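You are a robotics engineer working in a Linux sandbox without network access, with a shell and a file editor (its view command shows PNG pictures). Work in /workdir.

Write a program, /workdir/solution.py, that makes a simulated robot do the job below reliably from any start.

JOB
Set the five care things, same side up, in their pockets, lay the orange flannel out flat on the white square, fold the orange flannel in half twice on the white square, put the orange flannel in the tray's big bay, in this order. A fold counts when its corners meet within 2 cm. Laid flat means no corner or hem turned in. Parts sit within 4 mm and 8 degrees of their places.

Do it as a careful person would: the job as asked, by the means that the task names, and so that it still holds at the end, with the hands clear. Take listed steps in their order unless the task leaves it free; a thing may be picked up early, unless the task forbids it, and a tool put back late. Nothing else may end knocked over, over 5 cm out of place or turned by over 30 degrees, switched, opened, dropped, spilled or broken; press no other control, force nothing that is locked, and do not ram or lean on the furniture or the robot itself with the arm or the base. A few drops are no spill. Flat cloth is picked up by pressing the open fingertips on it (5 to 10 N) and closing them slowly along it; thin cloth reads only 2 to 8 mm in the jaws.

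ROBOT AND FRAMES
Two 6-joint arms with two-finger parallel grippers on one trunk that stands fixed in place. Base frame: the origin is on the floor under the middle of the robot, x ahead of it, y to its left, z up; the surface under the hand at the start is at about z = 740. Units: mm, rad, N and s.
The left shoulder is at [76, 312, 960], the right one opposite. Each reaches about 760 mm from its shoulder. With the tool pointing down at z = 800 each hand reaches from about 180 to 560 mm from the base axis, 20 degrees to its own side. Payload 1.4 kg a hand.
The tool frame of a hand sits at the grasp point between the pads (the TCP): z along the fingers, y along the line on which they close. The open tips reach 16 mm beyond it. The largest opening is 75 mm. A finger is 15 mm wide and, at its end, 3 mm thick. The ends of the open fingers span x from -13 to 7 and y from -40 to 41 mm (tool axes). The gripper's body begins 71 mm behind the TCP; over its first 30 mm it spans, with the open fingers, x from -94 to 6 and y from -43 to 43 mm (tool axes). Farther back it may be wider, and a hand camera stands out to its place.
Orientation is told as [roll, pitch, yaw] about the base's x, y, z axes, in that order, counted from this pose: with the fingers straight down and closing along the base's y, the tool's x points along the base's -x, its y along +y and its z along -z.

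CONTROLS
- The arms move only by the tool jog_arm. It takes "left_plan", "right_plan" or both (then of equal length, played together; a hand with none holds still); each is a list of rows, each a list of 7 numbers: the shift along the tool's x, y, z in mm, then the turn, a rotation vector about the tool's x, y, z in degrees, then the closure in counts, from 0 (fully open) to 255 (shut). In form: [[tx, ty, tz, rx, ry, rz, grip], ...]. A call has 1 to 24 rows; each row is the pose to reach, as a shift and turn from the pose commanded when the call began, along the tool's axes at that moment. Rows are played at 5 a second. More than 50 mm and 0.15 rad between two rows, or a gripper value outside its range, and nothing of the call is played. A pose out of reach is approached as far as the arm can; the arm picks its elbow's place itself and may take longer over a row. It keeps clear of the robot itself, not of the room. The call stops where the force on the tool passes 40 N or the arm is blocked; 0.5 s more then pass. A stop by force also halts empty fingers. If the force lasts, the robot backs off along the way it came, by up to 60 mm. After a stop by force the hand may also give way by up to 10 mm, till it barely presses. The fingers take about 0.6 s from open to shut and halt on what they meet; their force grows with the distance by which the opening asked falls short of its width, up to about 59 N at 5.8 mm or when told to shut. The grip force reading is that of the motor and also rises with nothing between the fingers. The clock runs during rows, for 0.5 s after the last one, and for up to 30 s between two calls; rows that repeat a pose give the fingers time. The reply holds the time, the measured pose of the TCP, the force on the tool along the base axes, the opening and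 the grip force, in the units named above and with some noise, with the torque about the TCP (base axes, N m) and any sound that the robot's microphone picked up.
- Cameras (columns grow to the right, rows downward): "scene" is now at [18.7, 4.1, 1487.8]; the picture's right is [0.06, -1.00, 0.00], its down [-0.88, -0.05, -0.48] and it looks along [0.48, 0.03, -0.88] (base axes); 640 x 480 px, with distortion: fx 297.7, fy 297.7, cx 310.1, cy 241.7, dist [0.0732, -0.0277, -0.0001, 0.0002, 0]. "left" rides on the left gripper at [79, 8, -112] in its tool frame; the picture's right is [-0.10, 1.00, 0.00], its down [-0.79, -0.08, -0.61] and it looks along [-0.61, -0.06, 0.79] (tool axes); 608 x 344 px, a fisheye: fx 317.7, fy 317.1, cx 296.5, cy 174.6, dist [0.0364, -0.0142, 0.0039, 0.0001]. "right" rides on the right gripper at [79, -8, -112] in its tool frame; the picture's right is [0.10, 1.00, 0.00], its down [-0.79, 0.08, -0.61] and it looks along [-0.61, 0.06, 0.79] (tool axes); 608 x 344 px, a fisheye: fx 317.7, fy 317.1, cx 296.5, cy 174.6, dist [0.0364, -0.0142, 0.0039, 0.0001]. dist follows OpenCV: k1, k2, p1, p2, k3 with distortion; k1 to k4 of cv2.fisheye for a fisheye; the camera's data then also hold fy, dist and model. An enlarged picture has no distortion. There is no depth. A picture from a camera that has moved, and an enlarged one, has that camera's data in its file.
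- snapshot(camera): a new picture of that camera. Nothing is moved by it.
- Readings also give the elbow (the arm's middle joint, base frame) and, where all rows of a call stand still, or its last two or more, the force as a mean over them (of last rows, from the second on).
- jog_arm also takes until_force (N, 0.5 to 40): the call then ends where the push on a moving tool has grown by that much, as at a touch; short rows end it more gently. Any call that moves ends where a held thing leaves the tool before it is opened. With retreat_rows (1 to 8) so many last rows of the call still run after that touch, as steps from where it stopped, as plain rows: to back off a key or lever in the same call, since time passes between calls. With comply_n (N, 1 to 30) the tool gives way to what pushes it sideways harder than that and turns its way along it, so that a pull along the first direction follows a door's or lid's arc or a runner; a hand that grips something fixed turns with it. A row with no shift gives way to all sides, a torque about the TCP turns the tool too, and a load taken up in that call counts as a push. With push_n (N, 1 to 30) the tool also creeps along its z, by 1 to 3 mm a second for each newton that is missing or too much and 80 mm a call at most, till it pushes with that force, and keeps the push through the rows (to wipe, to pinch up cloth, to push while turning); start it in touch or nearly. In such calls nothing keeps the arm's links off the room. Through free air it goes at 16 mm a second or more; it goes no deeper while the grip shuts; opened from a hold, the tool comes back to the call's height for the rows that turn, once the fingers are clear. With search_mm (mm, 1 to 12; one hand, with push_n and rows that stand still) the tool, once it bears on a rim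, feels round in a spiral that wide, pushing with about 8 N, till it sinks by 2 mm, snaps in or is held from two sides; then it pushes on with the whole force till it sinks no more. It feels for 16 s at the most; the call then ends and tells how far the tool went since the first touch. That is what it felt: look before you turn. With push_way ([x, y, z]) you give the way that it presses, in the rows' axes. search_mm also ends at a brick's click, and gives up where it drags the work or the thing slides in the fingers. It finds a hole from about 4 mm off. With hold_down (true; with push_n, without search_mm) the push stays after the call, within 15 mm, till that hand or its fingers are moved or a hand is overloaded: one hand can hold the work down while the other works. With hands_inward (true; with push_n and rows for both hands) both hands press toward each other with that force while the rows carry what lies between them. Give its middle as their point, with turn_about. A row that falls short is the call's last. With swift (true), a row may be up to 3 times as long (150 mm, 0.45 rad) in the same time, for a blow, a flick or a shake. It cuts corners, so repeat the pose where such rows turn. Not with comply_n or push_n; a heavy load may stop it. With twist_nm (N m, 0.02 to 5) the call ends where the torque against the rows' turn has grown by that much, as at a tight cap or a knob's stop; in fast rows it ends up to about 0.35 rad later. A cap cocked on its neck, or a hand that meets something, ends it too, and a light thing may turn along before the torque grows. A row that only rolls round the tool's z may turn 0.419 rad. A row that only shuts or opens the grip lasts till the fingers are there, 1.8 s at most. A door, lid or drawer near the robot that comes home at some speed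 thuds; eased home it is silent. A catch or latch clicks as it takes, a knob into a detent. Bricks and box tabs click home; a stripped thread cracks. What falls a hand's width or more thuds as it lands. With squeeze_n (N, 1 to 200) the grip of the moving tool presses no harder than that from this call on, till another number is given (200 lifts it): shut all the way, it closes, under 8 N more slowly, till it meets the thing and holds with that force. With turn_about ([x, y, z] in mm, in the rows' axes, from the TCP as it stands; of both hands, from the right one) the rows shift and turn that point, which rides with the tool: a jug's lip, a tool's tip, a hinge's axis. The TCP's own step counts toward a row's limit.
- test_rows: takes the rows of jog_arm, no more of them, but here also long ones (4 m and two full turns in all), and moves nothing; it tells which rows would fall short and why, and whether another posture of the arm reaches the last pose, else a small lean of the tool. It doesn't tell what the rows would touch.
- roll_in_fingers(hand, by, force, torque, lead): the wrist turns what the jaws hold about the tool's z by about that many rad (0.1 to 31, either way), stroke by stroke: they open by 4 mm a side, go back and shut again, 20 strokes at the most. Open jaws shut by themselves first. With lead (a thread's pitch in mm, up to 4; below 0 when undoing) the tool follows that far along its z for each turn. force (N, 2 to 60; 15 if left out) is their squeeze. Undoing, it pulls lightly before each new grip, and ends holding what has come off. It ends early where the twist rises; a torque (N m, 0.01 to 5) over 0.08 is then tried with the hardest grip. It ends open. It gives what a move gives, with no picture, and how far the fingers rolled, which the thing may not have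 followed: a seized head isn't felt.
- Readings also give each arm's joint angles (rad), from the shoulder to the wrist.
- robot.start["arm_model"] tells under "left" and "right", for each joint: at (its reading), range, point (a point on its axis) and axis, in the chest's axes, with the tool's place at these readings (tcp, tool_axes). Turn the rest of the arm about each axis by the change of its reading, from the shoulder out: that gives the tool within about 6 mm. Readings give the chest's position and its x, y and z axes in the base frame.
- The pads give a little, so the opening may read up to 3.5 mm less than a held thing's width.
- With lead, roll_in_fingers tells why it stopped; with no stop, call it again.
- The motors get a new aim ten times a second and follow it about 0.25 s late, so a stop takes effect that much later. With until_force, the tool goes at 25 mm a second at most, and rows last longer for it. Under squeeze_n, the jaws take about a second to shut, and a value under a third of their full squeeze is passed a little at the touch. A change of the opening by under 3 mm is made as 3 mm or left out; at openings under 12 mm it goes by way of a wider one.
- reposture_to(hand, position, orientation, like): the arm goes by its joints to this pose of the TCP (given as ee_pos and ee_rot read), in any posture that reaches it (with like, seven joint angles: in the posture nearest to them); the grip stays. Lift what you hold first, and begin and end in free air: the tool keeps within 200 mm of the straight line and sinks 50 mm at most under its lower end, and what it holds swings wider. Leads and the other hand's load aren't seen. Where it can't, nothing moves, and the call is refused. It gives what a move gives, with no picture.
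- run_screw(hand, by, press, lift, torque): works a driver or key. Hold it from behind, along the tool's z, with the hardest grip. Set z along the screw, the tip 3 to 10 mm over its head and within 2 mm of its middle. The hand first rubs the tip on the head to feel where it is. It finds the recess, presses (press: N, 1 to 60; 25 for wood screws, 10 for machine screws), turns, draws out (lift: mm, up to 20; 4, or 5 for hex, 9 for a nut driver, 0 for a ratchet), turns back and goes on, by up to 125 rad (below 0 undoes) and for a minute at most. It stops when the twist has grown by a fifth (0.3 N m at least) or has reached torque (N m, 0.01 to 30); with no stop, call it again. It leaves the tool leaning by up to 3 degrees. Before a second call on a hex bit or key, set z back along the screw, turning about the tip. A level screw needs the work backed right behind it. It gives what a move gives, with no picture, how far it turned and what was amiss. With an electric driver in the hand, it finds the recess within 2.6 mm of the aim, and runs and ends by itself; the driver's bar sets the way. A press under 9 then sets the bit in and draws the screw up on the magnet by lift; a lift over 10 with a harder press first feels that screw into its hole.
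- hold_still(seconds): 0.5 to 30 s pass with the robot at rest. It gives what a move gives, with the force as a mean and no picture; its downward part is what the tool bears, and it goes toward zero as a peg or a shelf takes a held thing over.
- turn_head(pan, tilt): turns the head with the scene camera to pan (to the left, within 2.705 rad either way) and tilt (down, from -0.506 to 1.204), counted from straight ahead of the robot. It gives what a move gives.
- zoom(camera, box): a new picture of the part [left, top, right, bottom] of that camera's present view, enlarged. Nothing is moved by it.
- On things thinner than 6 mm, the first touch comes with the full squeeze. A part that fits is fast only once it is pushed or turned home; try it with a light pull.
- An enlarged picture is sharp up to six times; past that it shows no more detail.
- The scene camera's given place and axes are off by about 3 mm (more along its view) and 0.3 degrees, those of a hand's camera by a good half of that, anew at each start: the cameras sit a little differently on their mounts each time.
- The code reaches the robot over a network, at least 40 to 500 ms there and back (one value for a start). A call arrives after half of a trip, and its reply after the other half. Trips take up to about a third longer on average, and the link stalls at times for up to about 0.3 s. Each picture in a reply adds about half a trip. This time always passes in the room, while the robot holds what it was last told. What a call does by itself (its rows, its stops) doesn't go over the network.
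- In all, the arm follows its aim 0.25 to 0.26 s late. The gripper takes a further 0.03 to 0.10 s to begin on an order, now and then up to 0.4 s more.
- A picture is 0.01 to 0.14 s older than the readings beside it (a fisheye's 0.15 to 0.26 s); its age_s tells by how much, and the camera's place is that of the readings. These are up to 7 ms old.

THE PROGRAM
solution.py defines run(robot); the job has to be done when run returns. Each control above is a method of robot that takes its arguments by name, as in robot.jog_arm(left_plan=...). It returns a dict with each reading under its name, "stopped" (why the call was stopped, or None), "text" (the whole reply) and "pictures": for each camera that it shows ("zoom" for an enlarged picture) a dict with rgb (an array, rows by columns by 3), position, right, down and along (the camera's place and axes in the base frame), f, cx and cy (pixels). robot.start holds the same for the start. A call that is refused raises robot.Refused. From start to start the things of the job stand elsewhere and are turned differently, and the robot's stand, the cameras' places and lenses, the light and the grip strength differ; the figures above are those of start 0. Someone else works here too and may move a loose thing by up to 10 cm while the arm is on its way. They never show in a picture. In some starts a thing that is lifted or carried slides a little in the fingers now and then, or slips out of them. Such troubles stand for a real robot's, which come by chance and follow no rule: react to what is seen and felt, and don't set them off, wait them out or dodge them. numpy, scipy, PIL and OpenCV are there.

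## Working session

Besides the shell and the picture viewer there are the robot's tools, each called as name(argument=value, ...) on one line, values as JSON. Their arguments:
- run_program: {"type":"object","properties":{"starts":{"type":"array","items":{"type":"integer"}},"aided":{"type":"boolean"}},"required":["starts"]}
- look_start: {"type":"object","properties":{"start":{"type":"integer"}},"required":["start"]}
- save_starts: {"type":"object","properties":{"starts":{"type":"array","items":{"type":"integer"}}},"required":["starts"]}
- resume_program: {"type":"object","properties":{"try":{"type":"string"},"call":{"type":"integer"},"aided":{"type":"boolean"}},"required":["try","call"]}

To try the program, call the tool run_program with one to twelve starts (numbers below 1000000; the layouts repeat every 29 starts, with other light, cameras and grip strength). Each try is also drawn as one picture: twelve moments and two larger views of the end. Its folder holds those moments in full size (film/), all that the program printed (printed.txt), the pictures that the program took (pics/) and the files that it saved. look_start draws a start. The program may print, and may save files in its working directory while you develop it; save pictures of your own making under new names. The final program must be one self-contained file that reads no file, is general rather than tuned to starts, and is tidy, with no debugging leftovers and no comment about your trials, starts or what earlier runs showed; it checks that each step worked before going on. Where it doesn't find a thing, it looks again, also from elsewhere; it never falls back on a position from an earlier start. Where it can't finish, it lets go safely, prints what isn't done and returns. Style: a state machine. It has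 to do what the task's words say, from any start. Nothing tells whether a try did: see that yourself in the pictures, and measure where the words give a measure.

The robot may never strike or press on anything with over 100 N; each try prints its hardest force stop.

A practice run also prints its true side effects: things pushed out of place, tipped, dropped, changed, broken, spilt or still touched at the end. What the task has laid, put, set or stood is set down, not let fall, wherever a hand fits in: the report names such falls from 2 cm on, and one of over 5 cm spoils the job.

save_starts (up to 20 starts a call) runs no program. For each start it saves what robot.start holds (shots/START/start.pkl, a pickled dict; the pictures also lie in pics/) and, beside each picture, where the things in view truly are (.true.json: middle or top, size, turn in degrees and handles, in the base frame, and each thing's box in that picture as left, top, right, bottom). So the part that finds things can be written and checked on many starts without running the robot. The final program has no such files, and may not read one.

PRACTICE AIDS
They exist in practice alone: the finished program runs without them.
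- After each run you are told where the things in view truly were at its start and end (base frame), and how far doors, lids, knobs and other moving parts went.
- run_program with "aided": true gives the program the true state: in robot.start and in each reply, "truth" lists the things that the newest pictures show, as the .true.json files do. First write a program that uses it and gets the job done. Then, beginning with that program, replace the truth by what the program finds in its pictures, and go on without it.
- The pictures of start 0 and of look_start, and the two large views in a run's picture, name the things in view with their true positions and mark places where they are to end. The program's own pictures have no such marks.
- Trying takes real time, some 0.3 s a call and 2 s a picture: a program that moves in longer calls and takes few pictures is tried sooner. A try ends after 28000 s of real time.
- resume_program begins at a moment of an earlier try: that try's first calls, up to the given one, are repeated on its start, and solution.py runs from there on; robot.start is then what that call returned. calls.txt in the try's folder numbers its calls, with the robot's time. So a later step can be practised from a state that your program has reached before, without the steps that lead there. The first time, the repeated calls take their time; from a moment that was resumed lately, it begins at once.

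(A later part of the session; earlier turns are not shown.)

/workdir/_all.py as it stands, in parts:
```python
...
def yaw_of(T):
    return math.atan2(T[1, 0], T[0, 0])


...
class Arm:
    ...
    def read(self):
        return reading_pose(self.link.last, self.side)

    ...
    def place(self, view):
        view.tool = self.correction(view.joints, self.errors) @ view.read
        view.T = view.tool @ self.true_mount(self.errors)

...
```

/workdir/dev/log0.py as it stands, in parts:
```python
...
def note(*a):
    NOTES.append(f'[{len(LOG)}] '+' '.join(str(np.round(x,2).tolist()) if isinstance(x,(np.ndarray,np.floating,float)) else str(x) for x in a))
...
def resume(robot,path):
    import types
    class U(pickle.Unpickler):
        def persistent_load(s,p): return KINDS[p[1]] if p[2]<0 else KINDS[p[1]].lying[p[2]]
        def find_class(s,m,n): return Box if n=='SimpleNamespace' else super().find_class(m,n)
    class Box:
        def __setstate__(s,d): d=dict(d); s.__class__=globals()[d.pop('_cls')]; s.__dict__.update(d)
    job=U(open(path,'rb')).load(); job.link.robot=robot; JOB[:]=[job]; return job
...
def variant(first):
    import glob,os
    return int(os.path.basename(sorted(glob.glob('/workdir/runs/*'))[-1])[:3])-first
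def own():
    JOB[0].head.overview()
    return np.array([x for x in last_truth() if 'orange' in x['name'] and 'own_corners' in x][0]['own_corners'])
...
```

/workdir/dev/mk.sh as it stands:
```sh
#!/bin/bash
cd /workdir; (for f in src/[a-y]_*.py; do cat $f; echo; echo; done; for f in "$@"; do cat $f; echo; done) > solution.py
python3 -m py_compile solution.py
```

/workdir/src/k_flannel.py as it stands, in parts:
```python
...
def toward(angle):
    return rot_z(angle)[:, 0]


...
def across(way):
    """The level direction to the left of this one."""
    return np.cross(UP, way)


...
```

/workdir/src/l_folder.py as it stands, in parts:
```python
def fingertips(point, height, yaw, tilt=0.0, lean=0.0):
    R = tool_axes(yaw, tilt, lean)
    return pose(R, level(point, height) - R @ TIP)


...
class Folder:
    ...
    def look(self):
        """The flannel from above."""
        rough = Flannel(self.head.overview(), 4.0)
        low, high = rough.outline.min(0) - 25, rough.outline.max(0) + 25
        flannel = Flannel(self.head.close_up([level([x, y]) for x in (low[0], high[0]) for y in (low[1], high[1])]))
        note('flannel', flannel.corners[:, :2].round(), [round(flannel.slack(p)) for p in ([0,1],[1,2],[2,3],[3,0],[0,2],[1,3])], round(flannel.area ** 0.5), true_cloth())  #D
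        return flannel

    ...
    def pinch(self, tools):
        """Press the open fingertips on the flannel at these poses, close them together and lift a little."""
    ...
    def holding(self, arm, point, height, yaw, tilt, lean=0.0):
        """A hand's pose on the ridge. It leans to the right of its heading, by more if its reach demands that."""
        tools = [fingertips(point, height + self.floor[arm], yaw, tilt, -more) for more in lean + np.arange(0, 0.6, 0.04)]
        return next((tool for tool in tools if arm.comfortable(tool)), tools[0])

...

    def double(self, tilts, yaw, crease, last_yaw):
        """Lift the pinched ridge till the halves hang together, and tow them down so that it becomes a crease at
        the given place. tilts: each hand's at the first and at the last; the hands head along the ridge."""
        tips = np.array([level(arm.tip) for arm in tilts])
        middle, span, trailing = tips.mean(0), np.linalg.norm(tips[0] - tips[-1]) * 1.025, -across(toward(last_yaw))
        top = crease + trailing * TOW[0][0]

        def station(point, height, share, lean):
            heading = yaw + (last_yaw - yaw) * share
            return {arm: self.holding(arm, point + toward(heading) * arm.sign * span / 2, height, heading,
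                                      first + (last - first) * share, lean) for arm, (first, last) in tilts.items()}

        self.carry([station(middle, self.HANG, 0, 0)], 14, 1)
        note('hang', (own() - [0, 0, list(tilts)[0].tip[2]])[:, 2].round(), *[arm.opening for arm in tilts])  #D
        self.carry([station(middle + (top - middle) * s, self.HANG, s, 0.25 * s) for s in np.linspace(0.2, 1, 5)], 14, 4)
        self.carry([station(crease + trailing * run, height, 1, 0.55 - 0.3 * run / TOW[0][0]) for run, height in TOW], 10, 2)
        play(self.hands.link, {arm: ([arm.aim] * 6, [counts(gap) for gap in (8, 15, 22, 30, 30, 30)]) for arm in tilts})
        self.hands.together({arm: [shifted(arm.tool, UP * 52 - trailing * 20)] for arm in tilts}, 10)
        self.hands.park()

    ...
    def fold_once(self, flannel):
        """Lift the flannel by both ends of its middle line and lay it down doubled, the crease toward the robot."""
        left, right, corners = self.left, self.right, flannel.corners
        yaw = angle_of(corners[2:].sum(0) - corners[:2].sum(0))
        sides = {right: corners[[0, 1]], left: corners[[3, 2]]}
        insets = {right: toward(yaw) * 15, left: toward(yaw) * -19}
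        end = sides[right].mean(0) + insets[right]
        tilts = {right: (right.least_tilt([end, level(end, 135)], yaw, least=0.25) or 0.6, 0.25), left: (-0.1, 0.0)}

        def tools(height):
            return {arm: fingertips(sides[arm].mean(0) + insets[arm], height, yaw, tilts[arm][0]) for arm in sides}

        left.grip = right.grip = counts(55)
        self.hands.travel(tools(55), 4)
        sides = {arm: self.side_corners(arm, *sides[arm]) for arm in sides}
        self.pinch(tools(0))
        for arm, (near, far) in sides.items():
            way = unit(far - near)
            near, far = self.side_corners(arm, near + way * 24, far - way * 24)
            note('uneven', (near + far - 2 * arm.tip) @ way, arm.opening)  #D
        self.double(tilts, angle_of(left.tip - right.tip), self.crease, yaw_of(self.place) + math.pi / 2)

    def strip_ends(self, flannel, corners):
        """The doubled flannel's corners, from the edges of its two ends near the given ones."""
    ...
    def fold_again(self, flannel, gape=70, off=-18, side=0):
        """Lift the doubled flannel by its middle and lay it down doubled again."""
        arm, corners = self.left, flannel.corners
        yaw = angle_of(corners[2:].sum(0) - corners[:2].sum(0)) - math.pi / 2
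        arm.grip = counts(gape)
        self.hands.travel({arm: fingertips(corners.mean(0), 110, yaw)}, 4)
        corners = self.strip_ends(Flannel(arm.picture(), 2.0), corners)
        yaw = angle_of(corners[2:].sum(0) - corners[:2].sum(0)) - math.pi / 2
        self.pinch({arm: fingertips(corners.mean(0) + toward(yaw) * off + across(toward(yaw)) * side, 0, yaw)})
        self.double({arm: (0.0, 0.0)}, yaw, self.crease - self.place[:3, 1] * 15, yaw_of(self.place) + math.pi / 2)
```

```bash
cd /workdir && cat src/e_arm.py src/i_hands.py src/z_main.py
```

```text
class Trouble(Exception):
    """A step could not be done."""


def counts(opening):
    return float(np.clip(255 * (1 - opening / 75.0), 0, 255))


TIP = np.array([3.0, 0.0, 16.0])


def tips_at(point, yaw, tilt=0.0):
    """The tool's pose with the middle between the fingertips at the point."""
    R = tool_axes(yaw, tilt)
    return pose(R, np.asarray(point, float) - R @ TIP)


class Arm:
    """One arm. Its readings are off by unknown joint and mount errors, which it learns from its
    camera; all poses given to it and by it are the corrected ones."""

    SPREAD = np.array([0.03] * 6 + [7.0] * 3 + [2.0] * 3 + [0.003] * 3)
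    FRICTION = np.array([0.002, 0.006, 0.005, 0.009, 0.01, 0.01])

    def __init__(self, link, side):
        self.link, self.side = link, side
        self.sign = 1 if side == "left" else -1
        self.kin = Kinematics(link.last, side)
        self.errors = np.zeros(len(self.SPREAD))
        self.sightings = []
        self.aim = self.read()
        self.mount = inverse(self.aim) @ View(link.last["pictures"][side]).T
        self.grip = counts(self.opening)
        self.offset, self.sense, self.table_colour = np.zeros(6), np.ones(6), None
        self.adrift, self.creep = False, -UP

    @property
    def opening(self):
        return self.link.last[self.side + "_opening"]

    @property
    def joints(self):
        return np.array(self.link.last[self.side + "_joint angles"])[self.kin.used]

    @property
    def force(self):
        last = self.link.last
        return np.array(last.get(self.side + "_mean force", last[self.side + "_contact_force"]))

    @property
    def tip(self):
        return apply(self.tool, TIP)

    def down(self):
        """The way down, in the axes of the next call's rows."""
        return (-self.aim[2, :3]).round(4).tolist()

    def read(self):
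        return reading_pose(self.link.last, self.side)

    def allow_for_creep(self):
        """A push moves the commanded pose on by a length that only the readings show."""
        self.aim = shifted(self.aim, self.creep * (self.creep @ (self.read()[:3, 3] - self.aim[:3, 3])))

    def renew_aim(self):
        """Stops and pushes leave the commanded pose uncertain; a move to a pose named outright makes it known again."""
        like = np.array(self.link.last[self.side + "_joint angles"], float)
        angles = Rotation.from_matrix(self.aim[:3, :3] @ TOOL_DOWN).as_euler("xyz")
        try:
            self.link.call("reposture_to", hand=self.side, position=self.aim[:3, 3].tolist(), orientation=angles.tolist(),
                           like=like.tolist())
        except self.link.robot.Refused as refusal:
            note('REFUSED', refusal)  #D
            return
        self.adrift = False

    def sag(self, q):
        """How the wrist gives under the gripper's weight."""
        T, points, axes = self.kin.chain(q)
        moments = (np.cross(points[5] + 40 * T[:3, 2] - points, -UP) * axes).sum(1)
        return moments * np.array([0, 0, 0, 8e-5, 4e-5, 0])

    def correction(self, q, errors, sag=None):
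        sag = self.sag(q) if sag is None else sag
        return pose(np.eye(3), errors[6:9]) @ self.kin.forward(q + errors[:6] + sag) @ inverse(self.kin.forward(q))

    @property
    def tool(self):
        return self.correction(self.joints, self.errors) @ self.read()

    def true_mount(self, errors):
        return nudged(self.mount, errors[9:])

    def picture(self):
        """A picture from the hand's camera, with its best known pose and the gripper masked."""
        view = View(self.link.call("snapshot", camera=self.side)["pictures"][self.side])
        view.joints, view.read = self.joints, view.T @ inverse(self.mount)
        view.mount = self.mount
        view.hidden = gripper_mask(view, self.opening)
        view.table = self.table_colour = table_colour(view, self.table_colour)
        self.place(view)
        return view

    def place(self, view):
        view.tool = self.correction(view.joints, self.errors) @ view.read
        view.T = view.tool @ self.true_mount(self.errors)

    def learn(self, view, camera, info):
        """Take in a measured camera pose (info: its weight, for shifts and turns about the tool)."""
        spread = np.linalg.inv(info + 1e-6 * np.eye(6)) * 2 + np.diag([0.7] * 3 + [0.002] * 3) ** 2
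        weight = np.linalg.cholesky(np.linalg.inv(spread)).T
        self.sightings.append((view.joints, self.sag(view.joints), view.read, camera, view.tool[:3, 3], weight))
        self.sightings = self.sightings[:8] + self.sightings[8:][-14:]
        for _ in range(2):
            info, pull = np.diag(self.SPREAD ** -2), -self.errors / self.SPREAD ** 2
            for q, sag, read, camera, about, weight in self.sightings:
                tool = self.correction(q, self.errors, sag) @ read
                expected = tool @ self.true_mount(self.errors)
                step = camera @ inverse(expected)
                miss = weight @ np.concatenate([apply(step, about) - about, rotvec(step[:3, :3])])
                R, lever = tool[:3, :3], about - expected[:3, 3]
                J = np.zeros((6, len(self.errors)))
                J[:, :6] = self.kin.jacobian(q + self.errors[:6])[1]
                J[:3, 6:9], J[:3, 9:12], J[3:, 12:] = np.eye(3), R, R
                J[:3, 12:] = np.cross(R.T, lever).T
                J = weight @ J
                trust = 1 / (1 + miss @ miss / 36) if len(self.sightings) > 3 else 1.0
                info += trust * J.T @ J
                pull += trust * J.T @ miss
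            self.errors = self.errors + np.linalg.solve(info, pull)

    def joints_for(self, goal):
        """The joint readings at which the tool truly stands at the goal, or None."""
        q = self.kin.solve(shifted(goal, -self.errors[6:9]), 0.1)
        if q is None:
            return None
        q = q - self.errors[:6] - self.sag(q)
        return q if q[2] > 0.3 and self.kin.within(q, 0.015) else None

    def bearing(self, point):
        return math.atan2(point[1] - self.kin.foot[1], point[0] - self.kin.foot[0])

    def easy_joints(self, goal, bend=0.55):
        """The joint angles at the goal if it is in reach with room to spare in the elbow and the wrist."""
        q = self.kin.solve(shifted(goal, -self.errors[6:9]))
        if q is None:
            return None
        q = q - self.errors[:6]
        return q if q[2] > bend and self.kin.within(q, 0.07) else None

    def comfortable(self, goal, bend=0.62):
        return self.easy_joints(goal, bend) is not None

    def least_tilt(self, points, yaw, most=0.85, least=0.0):
        """The smallest tilt about the level closing line at which the fingertips reach all the points."""
        for tilt in np.arange(least, most + 0.01, 0.05):
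            if all(self.comfortable(tips_at(p, yaw, tilt)) for p in points):
                return tilt
        return None

    def aim_joints(self):
        q = self.kin.solve(self.aim, 0.1)
        return self.joints if q is None else q

    def true_pose(self, q):
        return self.correction(q, self.errors) @ self.kin.forward(q)

    def path(self, goals, step, count=None, after=None):
        """Joint readings along straight lines through the goals, about `step` mm apart."""
        q0 = self.aim_joints() if after is None else after
        p0 = self.true_pose(q0)[:3, 3]
        rows = []
        for goal in goals:
            q1 = self.need_joints(goal)
            turns = [self.kin.forward(q0 + (q1 - q0) * s)[:3, :3] for s in np.linspace(0, 1, 5)]
            turn = 4 * max(np.linalg.norm(rotvec(a.T @ b)) for a, b in zip(turns, turns[1:]))
            n = count or max(1, math.ceil(np.linalg.norm(goal[:3, 3] - p0) / step), math.ceil(turn / min(0.13, step / 200)))
            for s in np.arange(1, n) / n:
                q = q0 + (q1 - q0) * s
                R = self.true_pose(q)[:3, :3]
                straight = self.joints_for(pose(R, p0 + (goal[:3, 3] - p0) * s))
                rows.append(q if straight is None else straight)
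            rows.append(q1)
            q0, p0 = q1, goal[:3, 3]
        return rows

    def poses(self, path):
        """The poses to command for a path, split where a step would be too long for one row."""
        poses, q0, T0 = [], self.aim_joints(), self.aim
        for q in path:
            T = self.kin.forward(q)
            n = max(math.ceil(np.linalg.norm(T[:3, 3] - T0[:3, 3]) / 47),
                    math.ceil(np.linalg.norm(rotvec(T0[:3, :3].T @ T[:3, :3])) / 0.14))
            poses += [self.kin.forward(q0 + (q - q0) * i / n) for i in range(1, n)] + [T]
            q0, T0 = q, T
        return poses

    def rows(self, poses, grips=None):
        grips = [self.grip] * len(poses) if grips is None else grips
        steps = [inverse(self.aim) @ T for T in poses]
        return [[round(float(v), 3) for v in (*D[:3, 3], *np.degrees(rotvec(D[:3, :3])), g)] for D, g in zip(steps, grips)]

    def play(self, poses, grips=None, **options):
        """Command the poses; gives the reason for a stop, if any."""
        return play(self.link, {self: (poses, grips)}, **options)

    def move(self, *goals, step=40.0, rest=0, lead=0.0, **options):
        path = self.path(goals, step, after=self.aim_joints() - lead)
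        poses = self.poses([q + lead for q in path])
        return self.play(poses + poses[-1:] * rest, **options)

    def need_joints(self, goal):
        q = self.joints_for(goal)
        if q is None:
            raise Trouble(f"the {self.side} hand does not reach {np.round(goal[:3, 3])}")
        return q

    def settle(self, goal, onward, tolerance=1.0, tries=4):
        """Come to rest right on the goal, about to go on toward the pose `onward`.

        Friction holds each joint back from its command by an amount that stays the same as long as
        it moves the same way. So the arm takes a run-up, and learns by how much the command must lead."""
        target = self.need_joints(goal)
        way = self.need_joints(between(goal, onward, 10 / np.linalg.norm(onward[:3, 3] - goal[:3, 3]))) - target
        self.sense = np.where(np.abs(way) > 0.0008, np.sign(way), self.sense)
        run_up = self.sense * np.maximum(np.abs(way) * 1.3, self.FRICTION * 2 + 0.005)
        for attempt in range(tries):
            stopped = self.play(self.poses([target + self.lead - run_up * s for s in (1, 1, 0.6, 0.3, 0.1, 0, 0, 0, 0)]))
            if stopped:
                raise Trouble(stopped)
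            reached = self.kin.solve(self.read(), 0.1)
            miss = inverse(goal) @ self.tool
            note('settle', miss[:3, 3], np.degrees(rotvec(miss[:3, :3])), (self.lead * 1000).round(), ((target - reached) * 1000).round(1), self.sense)  #D
            if reached is None or np.linalg.norm(miss[:2, 3]) + 0.4 * abs(miss[2, 3]) + 50 * np.linalg.norm(rotvec(miss[:3, :3])) < tolerance:
                return
            self.offset = self.offset + np.clip(target - reached, -0.03, 0.03) * (0.9 if attempt == 0 else 0.6)

    @property
    def lead(self):
        return self.offset + self.FRICTION * self.sense

    def glide(self, start, goal, step=5.0, rest=2, **options):
        """Go on in a straight line from where the arm has settled."""
        n = max(1, math.ceil(np.linalg.norm(goal[:3, 3] - start[:3, 3]) / step))
        path = [self.need_joints(between(start, goal, min(1, i / n))) + self.lead for i in range(1, n + 1 + rest)]
        return self.play(self.poses(path), **options)

    def set_opening(self, opening, rows=1, rest=1, **options):
        grips = list(np.linspace(self.grip, counts(opening), rows + 1)[1:]) + [counts(opening)] * rest
        return self.play([self.aim] * len(grips), grips, **options)


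def play(link, plans, **options):
    """Play the poses and grips of one arm or of both together, in as many calls as it takes."""
    length = max(len(poses) for poses, _ in plans.values())
    for first in range(0, length, 24):
        rows, ends = {}, {}
        for arm, (poses, grips) in plans.items():
            take = [min(i, len(poses) - 1) for i in range(first, min(length, first + 24))]
            rows[arm.side + "_plan"] = arm.rows([poses[i] for i in take], grips and [grips[i] for i in take])
            ends[arm] = poses[take[-1]]
        reply = link.call("jog_arm", **rows, **options)
        stopped = reply["stopped"] or ("a row fell short" if "hand out of reach" in reply["text"] else None)
        for arm, end in ends.items():
            arm.grip, arm.adrift = rows[arm.side + "_plan"][-1][6], arm.adrift or bool(stopped) or "push_n" in options
            if "push_n" in options:
                arm.creep = arm.aim[:3, :3] @ options["push_way"]
            arm.aim = arm.read() if stopped else end
            if "push_n" in options:
                arm.allow_for_creep()
        if stopped:
            return stopped
    return None


class Link:
    """The calls to the robot, and its newest readings."""

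    def __init__(self, robot):
        self.robot, self.last = robot, robot.start

    def call(self, name, **arguments):
        reply = getattr(self.robot, name)(**arguments)
        if "left_ee_pos" in reply:
            self.last = reply
        return reply
class Hands:
    """Moves of the two arms over the table, and what they learn from their own cameras."""

    TRAVEL = 85.0

    def __init__(self, link, table):
        self.link, self.table = link, table
        self.left, self.right = self.arms = [Arm(link, "left"), Arm(link, "right")]

    @staticmethod
    def parking(arm):
        return pose(tool_axes(arm.sign * 0.6), [225, arm.sign * 565, TABLE + 215])

    @staticmethod
    def lowest(arm, T):
        return apply(T, hand_points(arm.opening))[:, 2].min() - TABLE

    def raised(self, arm, T, height):
        """The pose lifted till no part of the hand is below the height, and drawn in if that is out of reach."""
        lift = UP * max(0.0, height - self.lowest(arm, T))
        inward = unit([*(arm.kin.foot - T[:2, 3]), 0])
        for draw in (0, 15, 30, 50, 80, 120):
            for pitch in (0, 0.15, 0.3, 0.5):
                goal = nudged(T, [*(lift + inward * draw), *(np.cross(UP, inward) * pitch)])
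                if arm.easy_joints(goal, 0.4) is not None:
                    return goal
        return T

    def way_to(self, arm, goal, height=TRAVEL):
        """Poses that lead the empty hand up, across and down to the goal."""
        here = arm.tool
        first, last = self.raised(arm, here, height), self.raised(arm, goal, height)
        a, b = arm.need_joints(first), arm.need_joints(last)
        across = [arm.true_pose(a + (b - a) * s) for s in np.linspace(0, 1, 2 + int(np.abs(b - a).max() / 0.3))[1:-1]]
        return [first] + [self.raised(arm, T, height) for T in across] + [last, goal]

    def travel(self, goals, rest=0, height=TRAVEL):
        """Take one empty hand, or both, to their goals."""
        plans = {}
        for arm, goal in goals.items():
            *way, end = self.way_to(arm, goal, height)
            path = arm.path(way, 45)
            plans[arm] = (arm.poses(path + arm.path([end], 20, after=path[-1])), None)
        stopped = play(self.link, {arm: (poses + poses[-1:] * rest, None) for arm, (poses, _) in plans.items()})
        if stopped:
            raise Trouble(stopped)

    def park(self, *arms):
        """Take the hands aside, the one that is farther out first."""
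        for arm in sorted(arms or self.arms, key=lambda arm: -arm.tip[0]):
            if np.linalg.norm(arm.tool[:3, 3] - self.parking(arm)[:3, 3]) > 40:
                self.travel({arm: self.parking(arm)}, 1)
                if arm.adrift:
                    arm.renew_aim()

    @staticmethod
    def back_off(arm, length):
        """Draw the fingers back along themselves, and a little up."""
        arm.play([shifted(arm.aim, (UP * 10 - arm.aim[:3, 2] * length) * s) for s in np.linspace(0.25, 1, 4)])

    def together(self, ways, step, rest=0, **options):
        """Move the hands through their goals in step with each other; gives the reason for a stop, if any."""
        count = max(math.ceil(len(arm.path(way, step)) / len(way)) for arm, way in ways.items())
        plans = {arm: arm.poses(arm.path(way, step, count)) for arm, way in ways.items()}
        return play(self.link, {arm: (poses + poses[-1:] * rest, None) for arm, poses in plans.items()}, **options)

    def press(self, tools, force):
        """Take the hands to just over these poses and press their fingertips down. Gives the options that keep the push."""
        for arm in sorted(tools, key=lambda arm: tools[arm][0, 3]):
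            self.travel({arm: shifted(tools[arm], UP * 12)}, 3)
        options = dict(push_n=force, push_way=[0, 0, 1] if len(tools) > 1 else [*tools][0].down())
        aims = {arm: shifted(arm.aim, (tool[:3, 3] - arm.tool[:3, 3]) * [0.8, 0.8, 0]) for arm, tool in tools.items()}
        stopped = play(self.link, {arm: ([aim] * 8, None) for arm, aim in aims.items()}, **options)
        note('pressed', stopped, *[(arm.tip - apply(tool, TIP), arm.force) for arm, tool in tools.items()])  #D
        if stopped:
            raise Trouble(stopped)
        return options

    def draw(self, drags, force):
        """Press with the fingertips of one hand or of both, draw them along the table and lift them."""
        for drag in drags:
            drag.arm.grip = counts(drag.opening)
        options = self.press({drag.arm: drag.tool for drag in drags}, force)
        ends = {drag.arm: shifted(drag.tool, drag.shift + UP * (drag.arm.tool[2, 3] - drag.tool[2, 3])) for drag in drags}
        stopped = self.together({arm: [end] for arm, end in ends.items()}, 8, 3, **options)
        note('drawn', stopped, *[(arm.tool[:3, 3] - end[:3, 3], arm.force) for arm, end in ends.items()])  #D
        self.lift_off(ends, 55)

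    def lift_off(self, arms, height):
        """End a push by going straight up."""
        rises = [*np.arange(8, height, 12), height, height]
        stopped = play(self.link, {arm: ([shifted(arm.aim, UP * rise) for rise in rises], None) for arm in arms})
        for arm in arms:
            arm.allow_for_creep()
        return stopped

    def shove(self, drag):
        """Lower the fingertips behind something, push it along the table and take them away."""
        arm, above = drag.arm, shifted(drag.tool, UP * 30)
        arm.grip = counts(drag.opening)
        self.travel({arm: above})
        arm.settle(above, drag.tool, 3.0, 2)
        view = arm.picture()
        if drag.thing is None:
            self.sight_tray(arm, view)
        elif fit_thing(view, drag.thing.kind, drag.thing.T, (6, 6, 4, 0.02, 0.02, 0.15), 7.0)[1] < 0.3:
            raise Trouble(f"the {drag.thing.kind.name} is not where it was")
        arm.glide(above, drag.tool, until_force=8)
        note('behind', arm.tool[:3, 3] - drag.tool[:3, 3], self.link.last['stopped'])  #D
        if arm.tool[2, 3] - drag.tool[2, 3] < 7:
            arm.move(shifted(drag.tool, drag.shift), step=8, rest=3, lead=arm.offset, until_force=18 if drag.thing else 32)
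        note('shoved', arm.tool[:3, 3] - drag.tool[:3, 3] - drag.shift, self.link.last['stopped'], arm.force)  #D
        back = -unit(drag.shift) * 9
        arm.play([shifted(arm.aim, back + UP * h) for h in (0, 0, 12, 30)])

    def sight_tray(self, arm, view):
        camera = self.sight(arm, view, Edges())
        if camera is None:
            raise Trouble("the tray is not where it was")
        return camera

    def sight(self, arm, view, tape=TAPE, rough=False):
        """Measure the camera's pose against the tray and the square, and learn from it.
        Gives the measured pose, or None if too little of them was matched."""
        table = self.table
        hidden = hide_things(view, table.things, 12 if rough else 5)
        hidden |= cloth_mask(view, 4)

        def model(_, camera):
            return tape.moved(table.square) + tray_edges(table.tray, camera).moved(table.tray)

        def camera(x):
            return nudged(view.T, x, view.tool[:3, 3])

        spread = np.array([8, 8, 8, 0.06, 0.06, 0.06]) * (1 if rough else 0.4)
        reaches = (20, 16, 12) * rough + (10, 7, 5, 4, 3, 2, 1.5, 1, 1)
        x, info, share, count = fit_edges([(view, model, hidden)], lambda x, _: (np.eye(4), camera(x)), np.zeros(6),
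                                          lambda x: x / spread, reaches)
        note('sight', arm.side, x[:3], np.degrees(x[3:]), share, count)  #D
        if share < (0.55 if len(tape) else 0.4) or count < 60:
            return None
        measured = camera(x)
        arm.learn(view, measured, info)
        arm.place(view)
        return measured

    def calibrate(self, arm):
        """Look at the tray and the square from several postures, to learn the arm's errors."""
        square, tray = self.table.square[:3, 3], self.table.tray[:3, 3]
        own, other = (square, tray) if arm is self.left else (tray, square)
        middle = (2 * square + tray) / 3 if arm is self.left else (2 * square + tray) / 3 - [60, 0, 0]
        stations = [(own, 0, 0, 170), (own, -1.0, 0, 120), (own, 1.0, 0.1, 120), (own, 0.2, 0.45, 100),
                    (middle, 0.9 * arm.sign, 0, 110), (middle, -0.5 * arm.sign, 0.3, 110), (own, -0.3, -0.1, 150),
                    (own, 0.5, 0.2, 190), (own, -0.5, 0.2, 140)]
        for target, roll, tilt, height in stations:
            heading = arm.bearing(target) + roll
            goal = pose(tool_axes(heading, tilt), target + rot_z(heading) @ [-70 - 150 * tilt, 0, height])
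            inward = unit([*(arm.kin.foot - goal[:2, 3]), 0])
            goals = [shifted(goal, inward * d) for d in range(0, 200, 25)]
            goal = next((T for T in goals if arm.comfortable(T) and T[0, 3] > 230), None)
            if goal is not None and len(arm.sightings) < 6:
                self.travel({arm: goal}, 4, 100)
                self.sight(arm, arm.picture(), rough=len(arm.sightings) < 3)
        self.park(arm)
        if len(arm.sightings) < 3:
            raise Trouble(f"the {arm.side} hand's camera does not find the tray or the square")
class Job:
    """The state machine. Each state is a method that gives the next state, or None at the end."""

    LIMITS = {"find": 4, "plan": 60, "troubles": 14}

    def __init__(self, robot):
        self.link = Link(robot)
        self.head, self.hands = Head(self.link), Hands(self.link, None)
        self.table = self.survey = self.step = self.tray_home = None
        self.counts, self.drawn = {}, np.zeros(3)
        self.steps = ["set the care things in their pockets", "lay the flannel out flat", "fold the flannel once",
                      "fold the flannel again", "put the flannel in the bay"]

    def count(self, what, limit, complaint):
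        self.counts[what] = self.counts.get(what, 0) + 1
        if self.counts[what] > limit:
            raise Stuck(complaint)

    def run(self):
        state = self.find
        while state:
            note('STATE', state.__name__, self.link.last['time_s'])  #D
            try:
                state = state()
            except Stuck as reason:
                print(f"Not done: {'; '.join(self.steps)} ({reason}).")
                state = None

    def find(self):
        self.count("find", 3, "the tray or the square is not to be found")
        self.hands.park()
        fixtures = self.head.find_fixtures()
        if fixtures is None:
            return self.find
        self.table = self.hands.table = Table(*fixtures)
        self.survey = Survey(self.head, self.table)
        self.survey.all()
        for arm in self.hands.arms:
            self.hands.calibrate(arm)
        return self.plan

    def look(self):
        self.hands.park()
        self.survey.all()
        return self.plan

    def plan(self):
        self.count("plan", 26, "too many tries")
        things = [thing for thing in self.table.things if not thing.pocket]
        if not things:
            if len(self.table.things) == sum(len(kind.pockets) for kind in KINDS):
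                return self.put_tray_back
            self.count("missing", 3, "a care thing is not to be found")
            return self.look
        things.sort(key=lambda thing: KINDS.index(thing.kind.upright))
        self.step = Planner(self.table, self.hands.arms).next_step(things)
        if self.step is None:
            self.count("no way", 2, "a care thing is out of reach")
            return self.look
        self.hands.park(*[arm for arm in self.hands.arms if arm is not self.step.arm])
        return self.carry if isinstance(self.step, Leg) else self.drag

    def carry(self):
        leg = self.step
        note('LEG', leg.thing.kind.name, leg.arm.side, leg.grasps[0].tilt, leg.grasps[0].across, leg.pocket, leg.thing.T[:2, 3], leg.goal[:2, 3], leg.cost)  #D
        porter = Porter(self.hands, leg)
        try:
            porter.run()
        except Trouble as trouble:
            note('TROUBLE', trouble)  #D
            if porter.hold is None:
                self.table.mishaps.append((porter.origin[:2, 3], leg.headings[0]))
            porter.give_up()
        return self.look

    def drag(self):
        drag, table = self.step, self.table
        note('DRAG', drag.thing and drag.thing.kind.name, drag.on_top, drag.arm.side, drag.tool[:3, 3], drag.tool[:3, 2], drag.shift, drag.outcome[:2, 3])  #D
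        if drag.thing:
            table.mishaps.append((drag.thing.T[:2, 3], None))
            drag.thing.sure = False
        try:
            if drag.on_top:
                self.hands.draw([drag], 5)
            else:
                self.hands.shove(drag)
        except Trouble as trouble:
            note('TROUBLE', trouble)  #D
            return self.look
        if drag.thing:
            drag.thing.T = drag.outcome
            return self.look
        before = table.tray
        table.move_tray(drag.outcome)
        self.look()
        self.drawn += table.tray[:3, 3] - before[:3, 3]
        return self.plan

    def put_tray_back(self):
        if np.linalg.norm(self.drawn) > 25:
            self.step = Planner(self.table, self.hands.arms).tray_back(-self.drawn)
            if self.step:
                return self.drag
            note('CANNOT RESTORE', self.drawn)  #D
        self.steps.pop(0)
        return None


class Stuck(Exception):
    """The job can't be finished."""


def run(robot):
    Job(robot).run()
```

```bash
cd /workdir && grep -h "TRUE1\|checkpoint\|pinched\|hang\|uneven" runs/062*/notes.txt | sed -E 's/flannel \[\[[^T]*\]\] /fl /' | cut -c1-150; cat src/f_scene.py | sed -n 1,177p
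```

```text
[53] checkpoint flat 53
[62] pinched 2.5 2.3 None
[64] uneven -4.4 2.5
[65] uneven -3.79 2.3
[67] hang [-118.0, -110.0, -114.0, -112.0] 2.5 2.3
[78] fl [130, -2, 129, -4, 83, 65] 175 TRUE1 gaps [-3, -6] [2, -4] at [[442.0, 35.0, 741.0], [438.0, 291.0, 741.0]]
[78] checkpoint f1 78
[83] pinched 21.1 stopped in row 13 (left hand): the held thing left the tool; the commanded pose is now the measured one
[85] pinched 8.6 None
[88] hang [-96.0, -92.0, -56.0, -91.0] 3.2
    f.fold_again(fl); f.look(); checkpoint('f2')
[79] checkpoint flat 79
[88] pinched 2.7 2.4 None
[90] uneven -2.53 2.4
[91] uneven -8.8 2.4
[93] hang [-114.0, -109.0, -111.0, -114.0] 2.4 2.4
[104] fl [129, -7, 128, -2, 78, 65] 176 TRUE1 gaps [0, -5] [-3, -4] at [[443.0, -28.0, 741.0], [440.0, 228.0, 741.0]]
[104] checkpoint f1 104
[109] pinched 3.1 None
[112] hang [-117.0, -97.0, -92.0, -117.0] 3.1
    f.fold_again(fl); f.look(); checkpoint('f2')
[53] checkpoint flat 53
[62] pinched 3.4 2.4 None
[64] uneven -0.68 2.0
[65] uneven -3.77 2.4
[67] hang [-120.0, -114.0, -119.0, -118.0] 2.0 2.4
[78] fl [133, -3, 130, -7, 82, 64] 173 TRUE1 gaps [-2, -4] [3, -4] at [[444.0, 1.0, 741.0], [427.0, 259.0, 741.0]]
[78] checkpoint f1 78
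[83] pinched 3.4 None
[86] hang [-92.0, -83.0, -61.0, -86.0] 3.4
    f.fold_again(fl); f.look(); checkpoint('f2')
[53] checkpoint flat 53
[62] pinched 2.2 2.2 None
[64] uneven 25.65 2.2
[65] uneven -3.61 2.2
[67] hang [-97.0, -106.0, -124.0, -123.0] 2.2 2.2
[78] fl [136, -1, 127, -4, 85, 66] 176 TRUE1 gaps [12, 5] [-1, 3] at [[424.0, -11.0, 741.0], [439.0, 246.0, 741.0]]
[78] checkpoint f1 78
[83] pinched 3.1 None
[86] hang [-122.0, -105.0, -97.0, -117.0] 3.1
    f.fold_again(fl); f.look(); checkpoint('f2')
[53] checkpoint flat 53
[62] pinched 2.4 2.4 None
[64] uneven 2.42 2.4
[65] uneven -19.05 2.4
[67] hang [-117.0, -115.0, -98.0, -109.0] 2.4 2.4
[79] fl [128, 0, 129, -1, 80, 71] 176 TRUE1 gaps [-1, 3] [-12, 4] at [[442.0, 8.0, 741.0], [438.0, 263.0, 741.0]]
[79] checkpoint f1 79
[84] pinched 3.1 None
[87] hang [-120.0, -98.0, -96.0, -114.0] 3.1
    f.fold_again(fl); f.look(); checkpoint('f2')
[65] checkpoint flat 65
[74] pinched 13.3 13.3 stopped in row 11 (right hand): the held thing left the tool; the commanded pose is now the measured one
[77] pinched 6.1 5.4 stopped in row 2 (left hand): the held thing left the tool; the commanded pose is now the measured one
[80] pinched 2.0 2.0 None
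    f.fold_once(fl); fl=f.look(); checkpoint('f1')
def table_colour(view, otherwise=None):
    """The log colour of the blue table in a picture, if it shows enough of it."""
    colours = np.log(view.rgb[::3, ::3].reshape(-1, 3) + 4.0)
    blue = colours[(colours[:, 2] - colours[:, 0] > 0.25) & (colours[:, 1] > 3.4)]
    return np.median(blue, 0) if len(blue) > 1500 or otherwise is None else otherwise


def tints(view):
    """Red against green, blue against green and brightness, as logs, less those of the table."""
    if not hasattr(view, "tints"):
        c = np.log(cv2.GaussianBlur(view.rgb.astype(np.float32), (0, 0), 0.7) + 4) - np.float32(view.table)
        view.tints = np.dstack([c[..., 0] - c[..., 1], c[..., 2] - c[..., 1], c[..., 1]])
    return view.tints


def likeness(colours, tint, spread=(0.08, 0.09, 0.3)):
    """How near colours are to a range of tints, given by its two ends."""
    first, last = np.float32(tint) / np.float32(spread)
    off, span = colours / np.float32(spread) - first, last - first
    off = off - np.clip(off @ span / (span @ span), 0, 1)[..., None] * span
    return np.exp(-0.5 * (off ** 2).sum(-1))


def cloth_mask(view, grow=0):
    colours = tints(view)
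    mask = (colours[..., 0] > 0.6) & (colours[..., 1] < -0.68) & (colours[..., 0] - colours[..., 1] > 1.32)
    return cv2.dilate(np.uint8(mask) * 255, np.ones((2 * grow + 1,) * 2))


def ground_grid(low, high, z, step):
    x, y = np.meshgrid(np.arange(low[0], high[0], step), np.arange(low[1], high[1], step), indexing="ij")
    return np.dstack([x, y, np.full_like(x, z)])


def from_above(view, image, grid):
    """What an image of the view shows at the points of a grid; nought where they are out of sight."""
    pixels = view.project(grid)
    seen = view.inside(pixels, 0) & ((grid - view.T[:3, 3]) @ view.T[:3, 2] > 0)
    values = sample(image, pixels)
    values[~seen] = 0
    return values


def best_places(image, grid, size, corner, yaws, count, band=(-np.inf, -1.0), ring=(3.0, 11.0)):
    """Where a rounded rectangle is best filled (in a band of distances from its outline) and ringed by nothing."""
    step = grid[1, 0, 0] - grid[0, 0, 0]
    half = step * math.ceil((math.hypot(*size[:2]) / 2 + ring[1]) / step)
    patch = ground_grid((-half, -half), (half + step / 2, half + step / 2), 0, step)
    scores = []
    for yaw in yaws:
        d = plan_distance(patch @ rot_z(yaw), size, corner)
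        inner, outer = (d > band[0]) & (d < band[1]), (d > ring[0]) & (d < ring[1])
        kernel = np.float32(inner / inner.sum() - 0.8 * outer / outer.sum())
        scores.append(cv2.filter2D(image, -1, kernel, borderType=cv2.BORDER_CONSTANT))
    score, turn, places = np.max(scores, 0), np.argmax(scores, 0), []
    for _ in range(count):
        i = np.unravel_index(score.argmax(), score.shape)
        places.append((float(score[i]), grid[i][0], grid[i][1], yaws[turn[i]]))
        score[np.linalg.norm(grid - grid[i], axis=-1) < max(size[:2]) * 0.6] = -1
    return places


def likely_places(view, kind, low, high, count, base=0.0, step=2.0):
    """Poses within a region at which the picture has the colour and shape of the kind's top."""
    grid = ground_grid(low, high, TABLE + base + kind.height - 2, step)
    image = likeness(from_above(view, tints(view), grid), kind.tint)
    yaws = [0.0] if kind.round else np.arange(0, math.pi, math.pi / 24)
    return [flat_pose(x, y, yaw, TABLE + base)
            for score, x, y, yaw in best_places(image, grid, kind.size - 3, kind.corner - 1.5, yaws, count) if score > 0.06]


def fit_thing(view, kind, guess, spread=(6, 6, 0.01, 1e-4, 1e-4, 0.15), reach=5.0, above=-1.0, axes=np.eye(3)):
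    """Fit a thing's pose to a picture; gives the pose and how well it matches (0 to 1).
    spread: how far it may be off the guess, along and about the given axes."""
    scale = view.f[0] / np.linalg.norm(guess[:3, 3] - view.T[:3, 3])
    reaches = [max(1.0, scale * reach * share) for share in (1, 0.7, 0.5, 0.3, 0.2, 0.12, 0.1)]
    views = [(view, lambda thing, camera: kind.edges(thing, camera, above), getattr(view, "hidden", None))]
    middle = apply(guess, [0, 0, kind.grip])
    x, _, share, count = fit_edges(views, lambda x, i: (nudged(guess, x, middle), view.T), np.zeros(6),
                                   lambda x: (x.reshape(2, 3) @ axes).ravel() / spread, reaches)
    T = nudged(guess, x, middle)
    top = ground_grid((-0.3, -0.3), (0.31, 0.31), 1, 0.1).reshape(-1, 3) * kind.size
    colour = np.median(from_above(view, tints(view), apply(T, top)), 0)
    shade = 1.5 if view.model == "fisheye" else 0.45
    tint = min(1.0, 2 * float(likeness(colour, kind.tint, (0.13, 0.13, shade))))
    return T, share * tint * min(1.0, count / 25)


class Head:
    """The scene camera."""

    TABLE_LOW, TABLE_HIGH = (190.0, -720.0), (900.0, 720.0)

    def __init__(self, link):
        self.link, self.error, self.wide = link, np.eye(4), None

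    def overview(self):
        self.wide = View(self.link.call("snapshot", camera="scene")["pictures"]["scene"])
        self.wide.T = self.error @ self.wide.T
        self.wide.table = table_colour(self.wide)
        return self.wide

    def close_up(self, points):
        """An enlarged picture that shows all these points."""
        pixels = self.wide.project(np.asarray(points, float))
        low, high = pixels.min(0), pixels.max(0)
        half = min(79, math.ceil(max(14, *((high - low) / [8, 6] + 1)))) * np.array([4, 3])
        middle = np.clip((low + high) / 2, half, [640, 480] - half).round()
        box = [int(v) for v in (*(middle - half), *(middle + half))]
        view = View(self.link.call("zoom", camera="scene", box=box)["pictures"]["zoom"])
        view.T, view.table = self.error @ view.T, self.wide.table
        return view

    def close_up_of(self, T, size, margin=20):
        return self.close_up(apply(T, [[x * (size[0] / 2 + margin), y * (size[1] / 2 + margin), 10]
                                       for x in (-1, 1) for y in (-1, 1)]))

    def guess_tray(self):
        grid = ground_grid(self.TABLE_LOW, self.TABLE_HIGH, TABLE + 14, 5.0)
        image = likeness(from_above(self.wide, tints(self.wide), grid), TRAY_TINT, (0.09, 0.12, 0.5))
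        _, x, y, yaw = best_places(image, grid, TRAY_SIZE, 8, np.radians(np.arange(0, 180, 3.0)), 1, ring=(5, 25))[0]
        return flat_pose(x, y, yaw)

    def guess_square(self):
        grid = ground_grid(self.TABLE_LOW, self.TABLE_HIGH, TABLE, 4.0)
        bright = cv2.morphologyEx(np.log(self.wide.rgb.min(2) + np.float32(4)), cv2.MORPH_TOPHAT, np.ones((7, 7)))
        image = np.minimum(from_above(self.wide, bright, grid), 0.5)
        size = (SQUARE_OUTER, SQUARE_OUTER)
        _, x, y, yaw = best_places(image, grid, size, 0, np.radians(np.arange(-45, 45, 2.5)), 1, (-9, 2), (8, 16))[0]
        return flat_pose(x, y, yaw)

    @staticmethod
    def fit_flat(view, model, guess, reaches=(16, 12, 8, 6, 4, 3, 2, 1.5, 1), hidden=None):
        start = np.array([guess[0, 3], guess[1, 3], yaw_of(guess)])
        x, _, share, _ = fit_edges([(view, model, hidden)], lambda x, i: (flat_pose(*x), view.T), start,
                                   lambda x: (x - start) / [20, 20, 0.2], reaches)
        return flat_pose(*x), share

    def find_tray(self):
        """The tray's pose, how well it matches, and the picture it was fitted in."""
        guess = self.guess_tray()
        view = self.close_up_of(guess, TRAY_SIZE, 30)
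        fits = [self.fit_flat(view, tray_edges, guess @ pose(rot_z(turn), [0, 0, 0])) for turn in (0, math.pi)]
        return (*max(fits, key=lambda fit: fit[1]), view)

    def tape_edges(self, square, _):
        """The tape's edges, but for those behind the robot's own platform."""
        return TAPE[apply(square, TAPE.points)[:, 0] > self.TABLE_LOW[0] + 5]

    def find_square(self):
        guess = self.guess_square()
        view = self.close_up_of(guess, (SQUARE_OUTER, SQUARE_OUTER), 30)
        view.hidden = cloth_mask(view, 3)
        fits = [self.fit_flat(view, self.tape_edges, shifted(guess, [x, 0, 0]), (6, 4, 3, 2, 1.5, 1), view.hidden)
                for x in (0, -7, 7, -14, 14, -21, 21)]
        return (*max(fits, key=lambda fit: fit[1]), view)

    def find_fixtures(self):
        """The poses of the tray and of the square, or None. Their known sizes correct the camera's tilt and height."""
        self.overview()
        tray, tray_share, tray_view = self.find_tray()
        square, square_share, square_view = self.find_square()
        note('fixtures', tray[:2, 3], tray_share, square[:2, 3], math.degrees(yaw_of(square)), square_share)  #D
        if tray_share < 0.45 or square_share < 0.45:
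            return None
        views = [(tray_view, tray_edges, None), (square_view, self.tape_edges, square_view.hidden)]
        start = np.array([*tray[:2, 3], yaw_of(tray), *square[:2, 3], yaw_of(square), 0, 0, 0])
        pivot = (tray[:3, 3] + square[:3, 3]) / 2

        def camera_error(x):
            return nudged(np.eye(4), [0, 0, x[6], x[7], x[8], 0], pivot)

        x = fit_edges(views, lambda x, i: (flat_pose(*x[3 * i:3 * i + 3]), camera_error(x) @ views[i][0].T), start,
                      lambda x: (x - start) / [10, 10, 0.1, 10, 10, 0.1, 4, 0.005, 0.005], (2, 1.5, 1, 1))[0]
        self.error = camera_error(x) @ self.error
        note('camera', x[:2], x[3:5], math.degrees(x[5]), x[6], np.degrees(x[7:]))  #D
        return flat_pose(*x[:3]), flat_pose(*x[3:6])
```

```bash
cd /workdir && python3 - <<'E'
import re
s=open('src/l_folder.py').read()
s=s.replace('''        """A hand's pose on the ridge. It leans to the right of its heading, by more if its reach demands that."""
        tools = [fingertips(point, height + self.floor[arm], yaw, tilt, -more) for more in lean + np.arange(0, 0.6, 0.04)]''','''        """A hand's pose on the ridge. It leans as told, or by more if its reach demands that."""
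        tools = [fingertips(point, height + self.floor[arm], yaw, tilt, lean + math.copysign(more, lean))
                 for more in np.arange(0, 0.6, 0.04)]''')
s=s.replace('''    def double(self, tilts, yaw, crease, last_yaw):''','''    def double(self, tilts, yaw, crease, last_yaw, trailing):''')
s=s.replace('''        middle, span, trailing = tips.mean(0), np.linalg.norm(tips[0] - tips[-1]) * 1.025, -across(toward(last_yaw))
''','''        middle, span, side = tips.mean(0), np.linalg.norm(tips[0] - tips[-1]) * 1.025, across(toward(last_yaw)) @ trailing
''')
s=s.replace("first + (last - first) * share, lean) for","first + (last - first) * share, lean * side) for")
s=s.replace("self.crease, yaw_of(self.place) + math.pi / 2)\n\n    def strip","self.crease, yaw_of(self.place) + math.pi / 2, self.place[:3, 0])\n\n    def strip")
s=s.replace("""        self.double({arm: (0.0, 0.0)}, yaw, self.crease - self.place[:3, 1] * 15, yaw_of(self.place) + math.pi / 2)""","""        note('gather', ((own() - before) @ across(toward(yaw)) * [1, 1, -1, -1]).round())  #D
        self.double({arm: (0.0, 0.0)}, yaw, self.crease - self.place[:3, 1] * 15, yaw_of(self.place) - math.pi / 2, self.place[:3, 0])""")
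s=s.replace("        self.pinch({arm: fingertips(corners.mean(0) + toward(yaw) * off","        before = own()  #D\n        self.pinch({arm: fingertips(corners.mean(0) + toward(yaw) * off")
open('src/l_folder.py','w').write(s)
E
cat > dev/c2.py <<'E'
@guarded
def run(robot):
    j=resume(robot,'/workdir/runs/062_start14/ck_f1.pkl'); f=j.folder
    gape,off=[(70,-18),(70,-35),(70,-50),(45,-35),(45,-50)][variant(63)]
    note('PAR',gape,off)
    f.fold_again(f.look(),gape,off); f.look()
E
cat > dev/cs.sh <<'E'
#!/bin/bash
for d in /workdir/runs/$1*; do echo -n "$(basename $d): "; grep -E "${2:-PAR|pinched|gather|hang|TRUE[12]|Error|Trouble|uneven}" $d/notes.txt | grep -v "^ " | sed -E 's/^\[[0-9]+\] //; s/flannel \[\[[^T]*\]\] \[[^T]*\] /fl /; s/ at \[.*//; s/ None$//; s/stopped in row.*/STOP/; s/\.0([],])/\1/g; s/, /,/g' | cut -c1-140 | tr '\n' '|'; echo; done
E
dev/mk.sh dev/log0.py src/z_main.py dev/c2.py
```

```text
(no output)
```

resume_program(try="062_start14", call=104, aided=true)

```text
start 14: the program ran to its end; ended at 280 s after 22 calls; force stops 0; side effects: none; picture: runs/063_start14/film.png
truly, at the start (base frame, mm): wooden care tray middle [465.0, -184.0, 751.0], turned 180.0 degrees; small wax tin middle [496.0, 286.0, 753.0], turned 173.0 degrees; crepe eraser middle [540.0, -567.0, 754.0], turned -115.0 degrees; small wax tin middle [405.0, -391.0, 753.0], turned 5.0 degrees; cream jar middle [384.0, 425.0, 764.0], turned -116.0 degrees; welt brush middle [524.0, 384.0, 758.0], turned 103.0 degrees; orange flannel middle [491.0, 85.0, 749.0], its own corners [[398.0, -1.0, 741.0], [533.0, -70.0, 743.0], [588.0, 172.0, 741.0], [446.0, 236.0, 741.0]], 57% lying open; white square top [347.0, 80.0, 740.0], turned -90.0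 degrees; tray's big bay top [531.0, -184.0, 745.0], turned 180.0 degrees
truly, at the end (base frame, mm): wooden care tray middle [465.0, -184.0, 751.0], turned 180.0 degrees; small wax tin middle [496.0, 286.0, 753.0], turned 173.0 degrees; crepe eraser middle [540.0, -567.0, 754.0], turned -115.0 degrees; small wax tin middle [405.0, -391.0, 753.0], turned 5.0 degrees; cream jar middle [384.0, 425.0, 764.0], turned -116.0 degrees; welt brush middle [524.0, 384.0, 758.0], turned 103.0 degrees; orange flannel middle [372.0, 65.0, 744.0], its own corners [[453.0, 10.0, 741.0], [426.0, -2.0, 741.0], [428.0, 15.0, 744.0], [450.0, 37.0, 742.0]], 29% lying open; white square top [347.0, 80.0, 740.0], turned -90.0 degrees; tray's big bay top [531.0, -184.0, 745.0], turned 180.0 degrees
```

```bash
cd /workdir && dev/cs.sh 063
```

```text
063_start14: PAR 70 -18|fl 176 TRUE1 gaps [0,-5] [-3,-4]|pinched 3.1|gather [16,23,28,22]|hang [-120,-98,-90,-114] 3.1|fl 134 TRUE2 max 46 rel [-27,-12] [-25,5] [-3,27]|
```

resume_program(try="062_start14", call=104, aided=true)

```text
start 14: the program ran to its end; ended at 281 s after 22 calls; force stops 0; side effects: none; picture: runs/064_start14/film.png
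truly, at the start (base frame, mm): wooden care tray middle [465.0, -184.0, 751.0], turned 180.0 degrees; small wax tin middle [496.0, 286.0, 753.0], turned 173.0 degrees; crepe eraser middle [540.0, -567.0, 754.0], turned -115.0 degrees; small wax tin middle [405.0, -391.0, 753.0], turned 5.0 degrees; cream jar middle [384.0, 425.0, 764.0], turned -116.0 degrees; welt brush middle [524.0, 384.0, 758.0], turned 103.0 degrees; orange flannel middle [491.0, 85.0, 749.0], its own corners [[398.0, -1.0, 741.0], [533.0, -70.0, 743.0], [588.0, 172.0, 741.0], [446.0, 236.0, 741.0]], 57% lying open; white square top [347.0, 80.0, 740.0], turned -90.0 degrees; tray's big bay top [531.0, -184.0, 745.0], turned 180.0 degrees
truly, at the end (base frame, mm): wooden care tray middle [465.0, -184.0, 751.0], turned 180.0 degrees; small wax tin middle [496.0, 286.0, 753.0], turned 173.0 degrees; crepe eraser middle [540.0, -567.0, 754.0], turned -115.0 degrees; small wax tin middle [405.0, -391.0, 753.0], turned 5.0 degrees; cream jar middle [384.0, 425.0, 764.0], turned -116.0 degrees; welt brush middle [524.0, 384.0, 758.0], turned 103.0 degrees; orange flannel middle [371.0, 51.0, 745.0], its own corners [[447.0, 9.0, 741.0], [436.0, -3.0, 741.0], [431.0, -7.0, 744.0], [441.0, 0.0, 744.0]], 28% lying open; white square top [347.0, 80.0, 740.0], turned -90.0 degrees; tray's big bay top [531.0, -184.0, 745.0], turned 180.0 degrees
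```

resume_program(try="062_start14", call=104, aided=true)

```text
start 14: the program ran to its end; ended at 285 s after 22 calls; force stops 0; side effects: none; picture: runs/065_start14/film.png
truly, at the start (base frame, mm): wooden care tray middle [465.0, -184.0, 751.0], turned 180.0 degrees; small wax tin middle [496.0, 286.0, 753.0], turned 173.0 degrees; crepe eraser middle [540.0, -567.0, 754.0], turned -115.0 degrees; small wax tin middle [405.0, -391.0, 753.0], turned 5.0 degrees; cream jar middle [384.0, 425.0, 764.0], turned -116.0 degrees; welt brush middle [524.0, 384.0, 758.0], turned 103.0 degrees; orange flannel middle [491.0, 85.0, 749.0], its own corners [[398.0, -1.0, 741.0], [533.0, -70.0, 743.0], [588.0, 172.0, 741.0], [446.0, 236.0, 741.0]], 57% lying open; white square top [347.0, 80.0, 740.0], turned -90.0 degrees; tray's big bay top [531.0, -184.0, 745.0], turned 180.0 degrees
truly, at the end (base frame, mm): wooden care tray middle [465.0, -184.0, 751.0], turned 180.0 degrees; small wax tin middle [496.0, 286.0, 753.0], turned 173.0 degrees; crepe eraser middle [540.0, -567.0, 754.0], turned -115.0 degrees; small wax tin middle [405.0, -391.0, 753.0], turned 5.0 degrees; cream jar middle [384.0, 425.0, 764.0], turned -116.0 degrees; welt brush middle [524.0, 384.0, 758.0], turned 103.0 degrees; orange flannel middle [367.0, 42.0, 748.0], its own corners [[446.0, -8.0, 741.0], [421.0, 22.0, 741.0], [399.0, -31.0, 741.0], [445.0, -1.0, 743.0]], 29% lying open; white square top [347.0, 80.0, 740.0], turned -90.0 degrees; tray's big bay top [531.0, -184.0, 745.0], turned 180.0 degrees
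```

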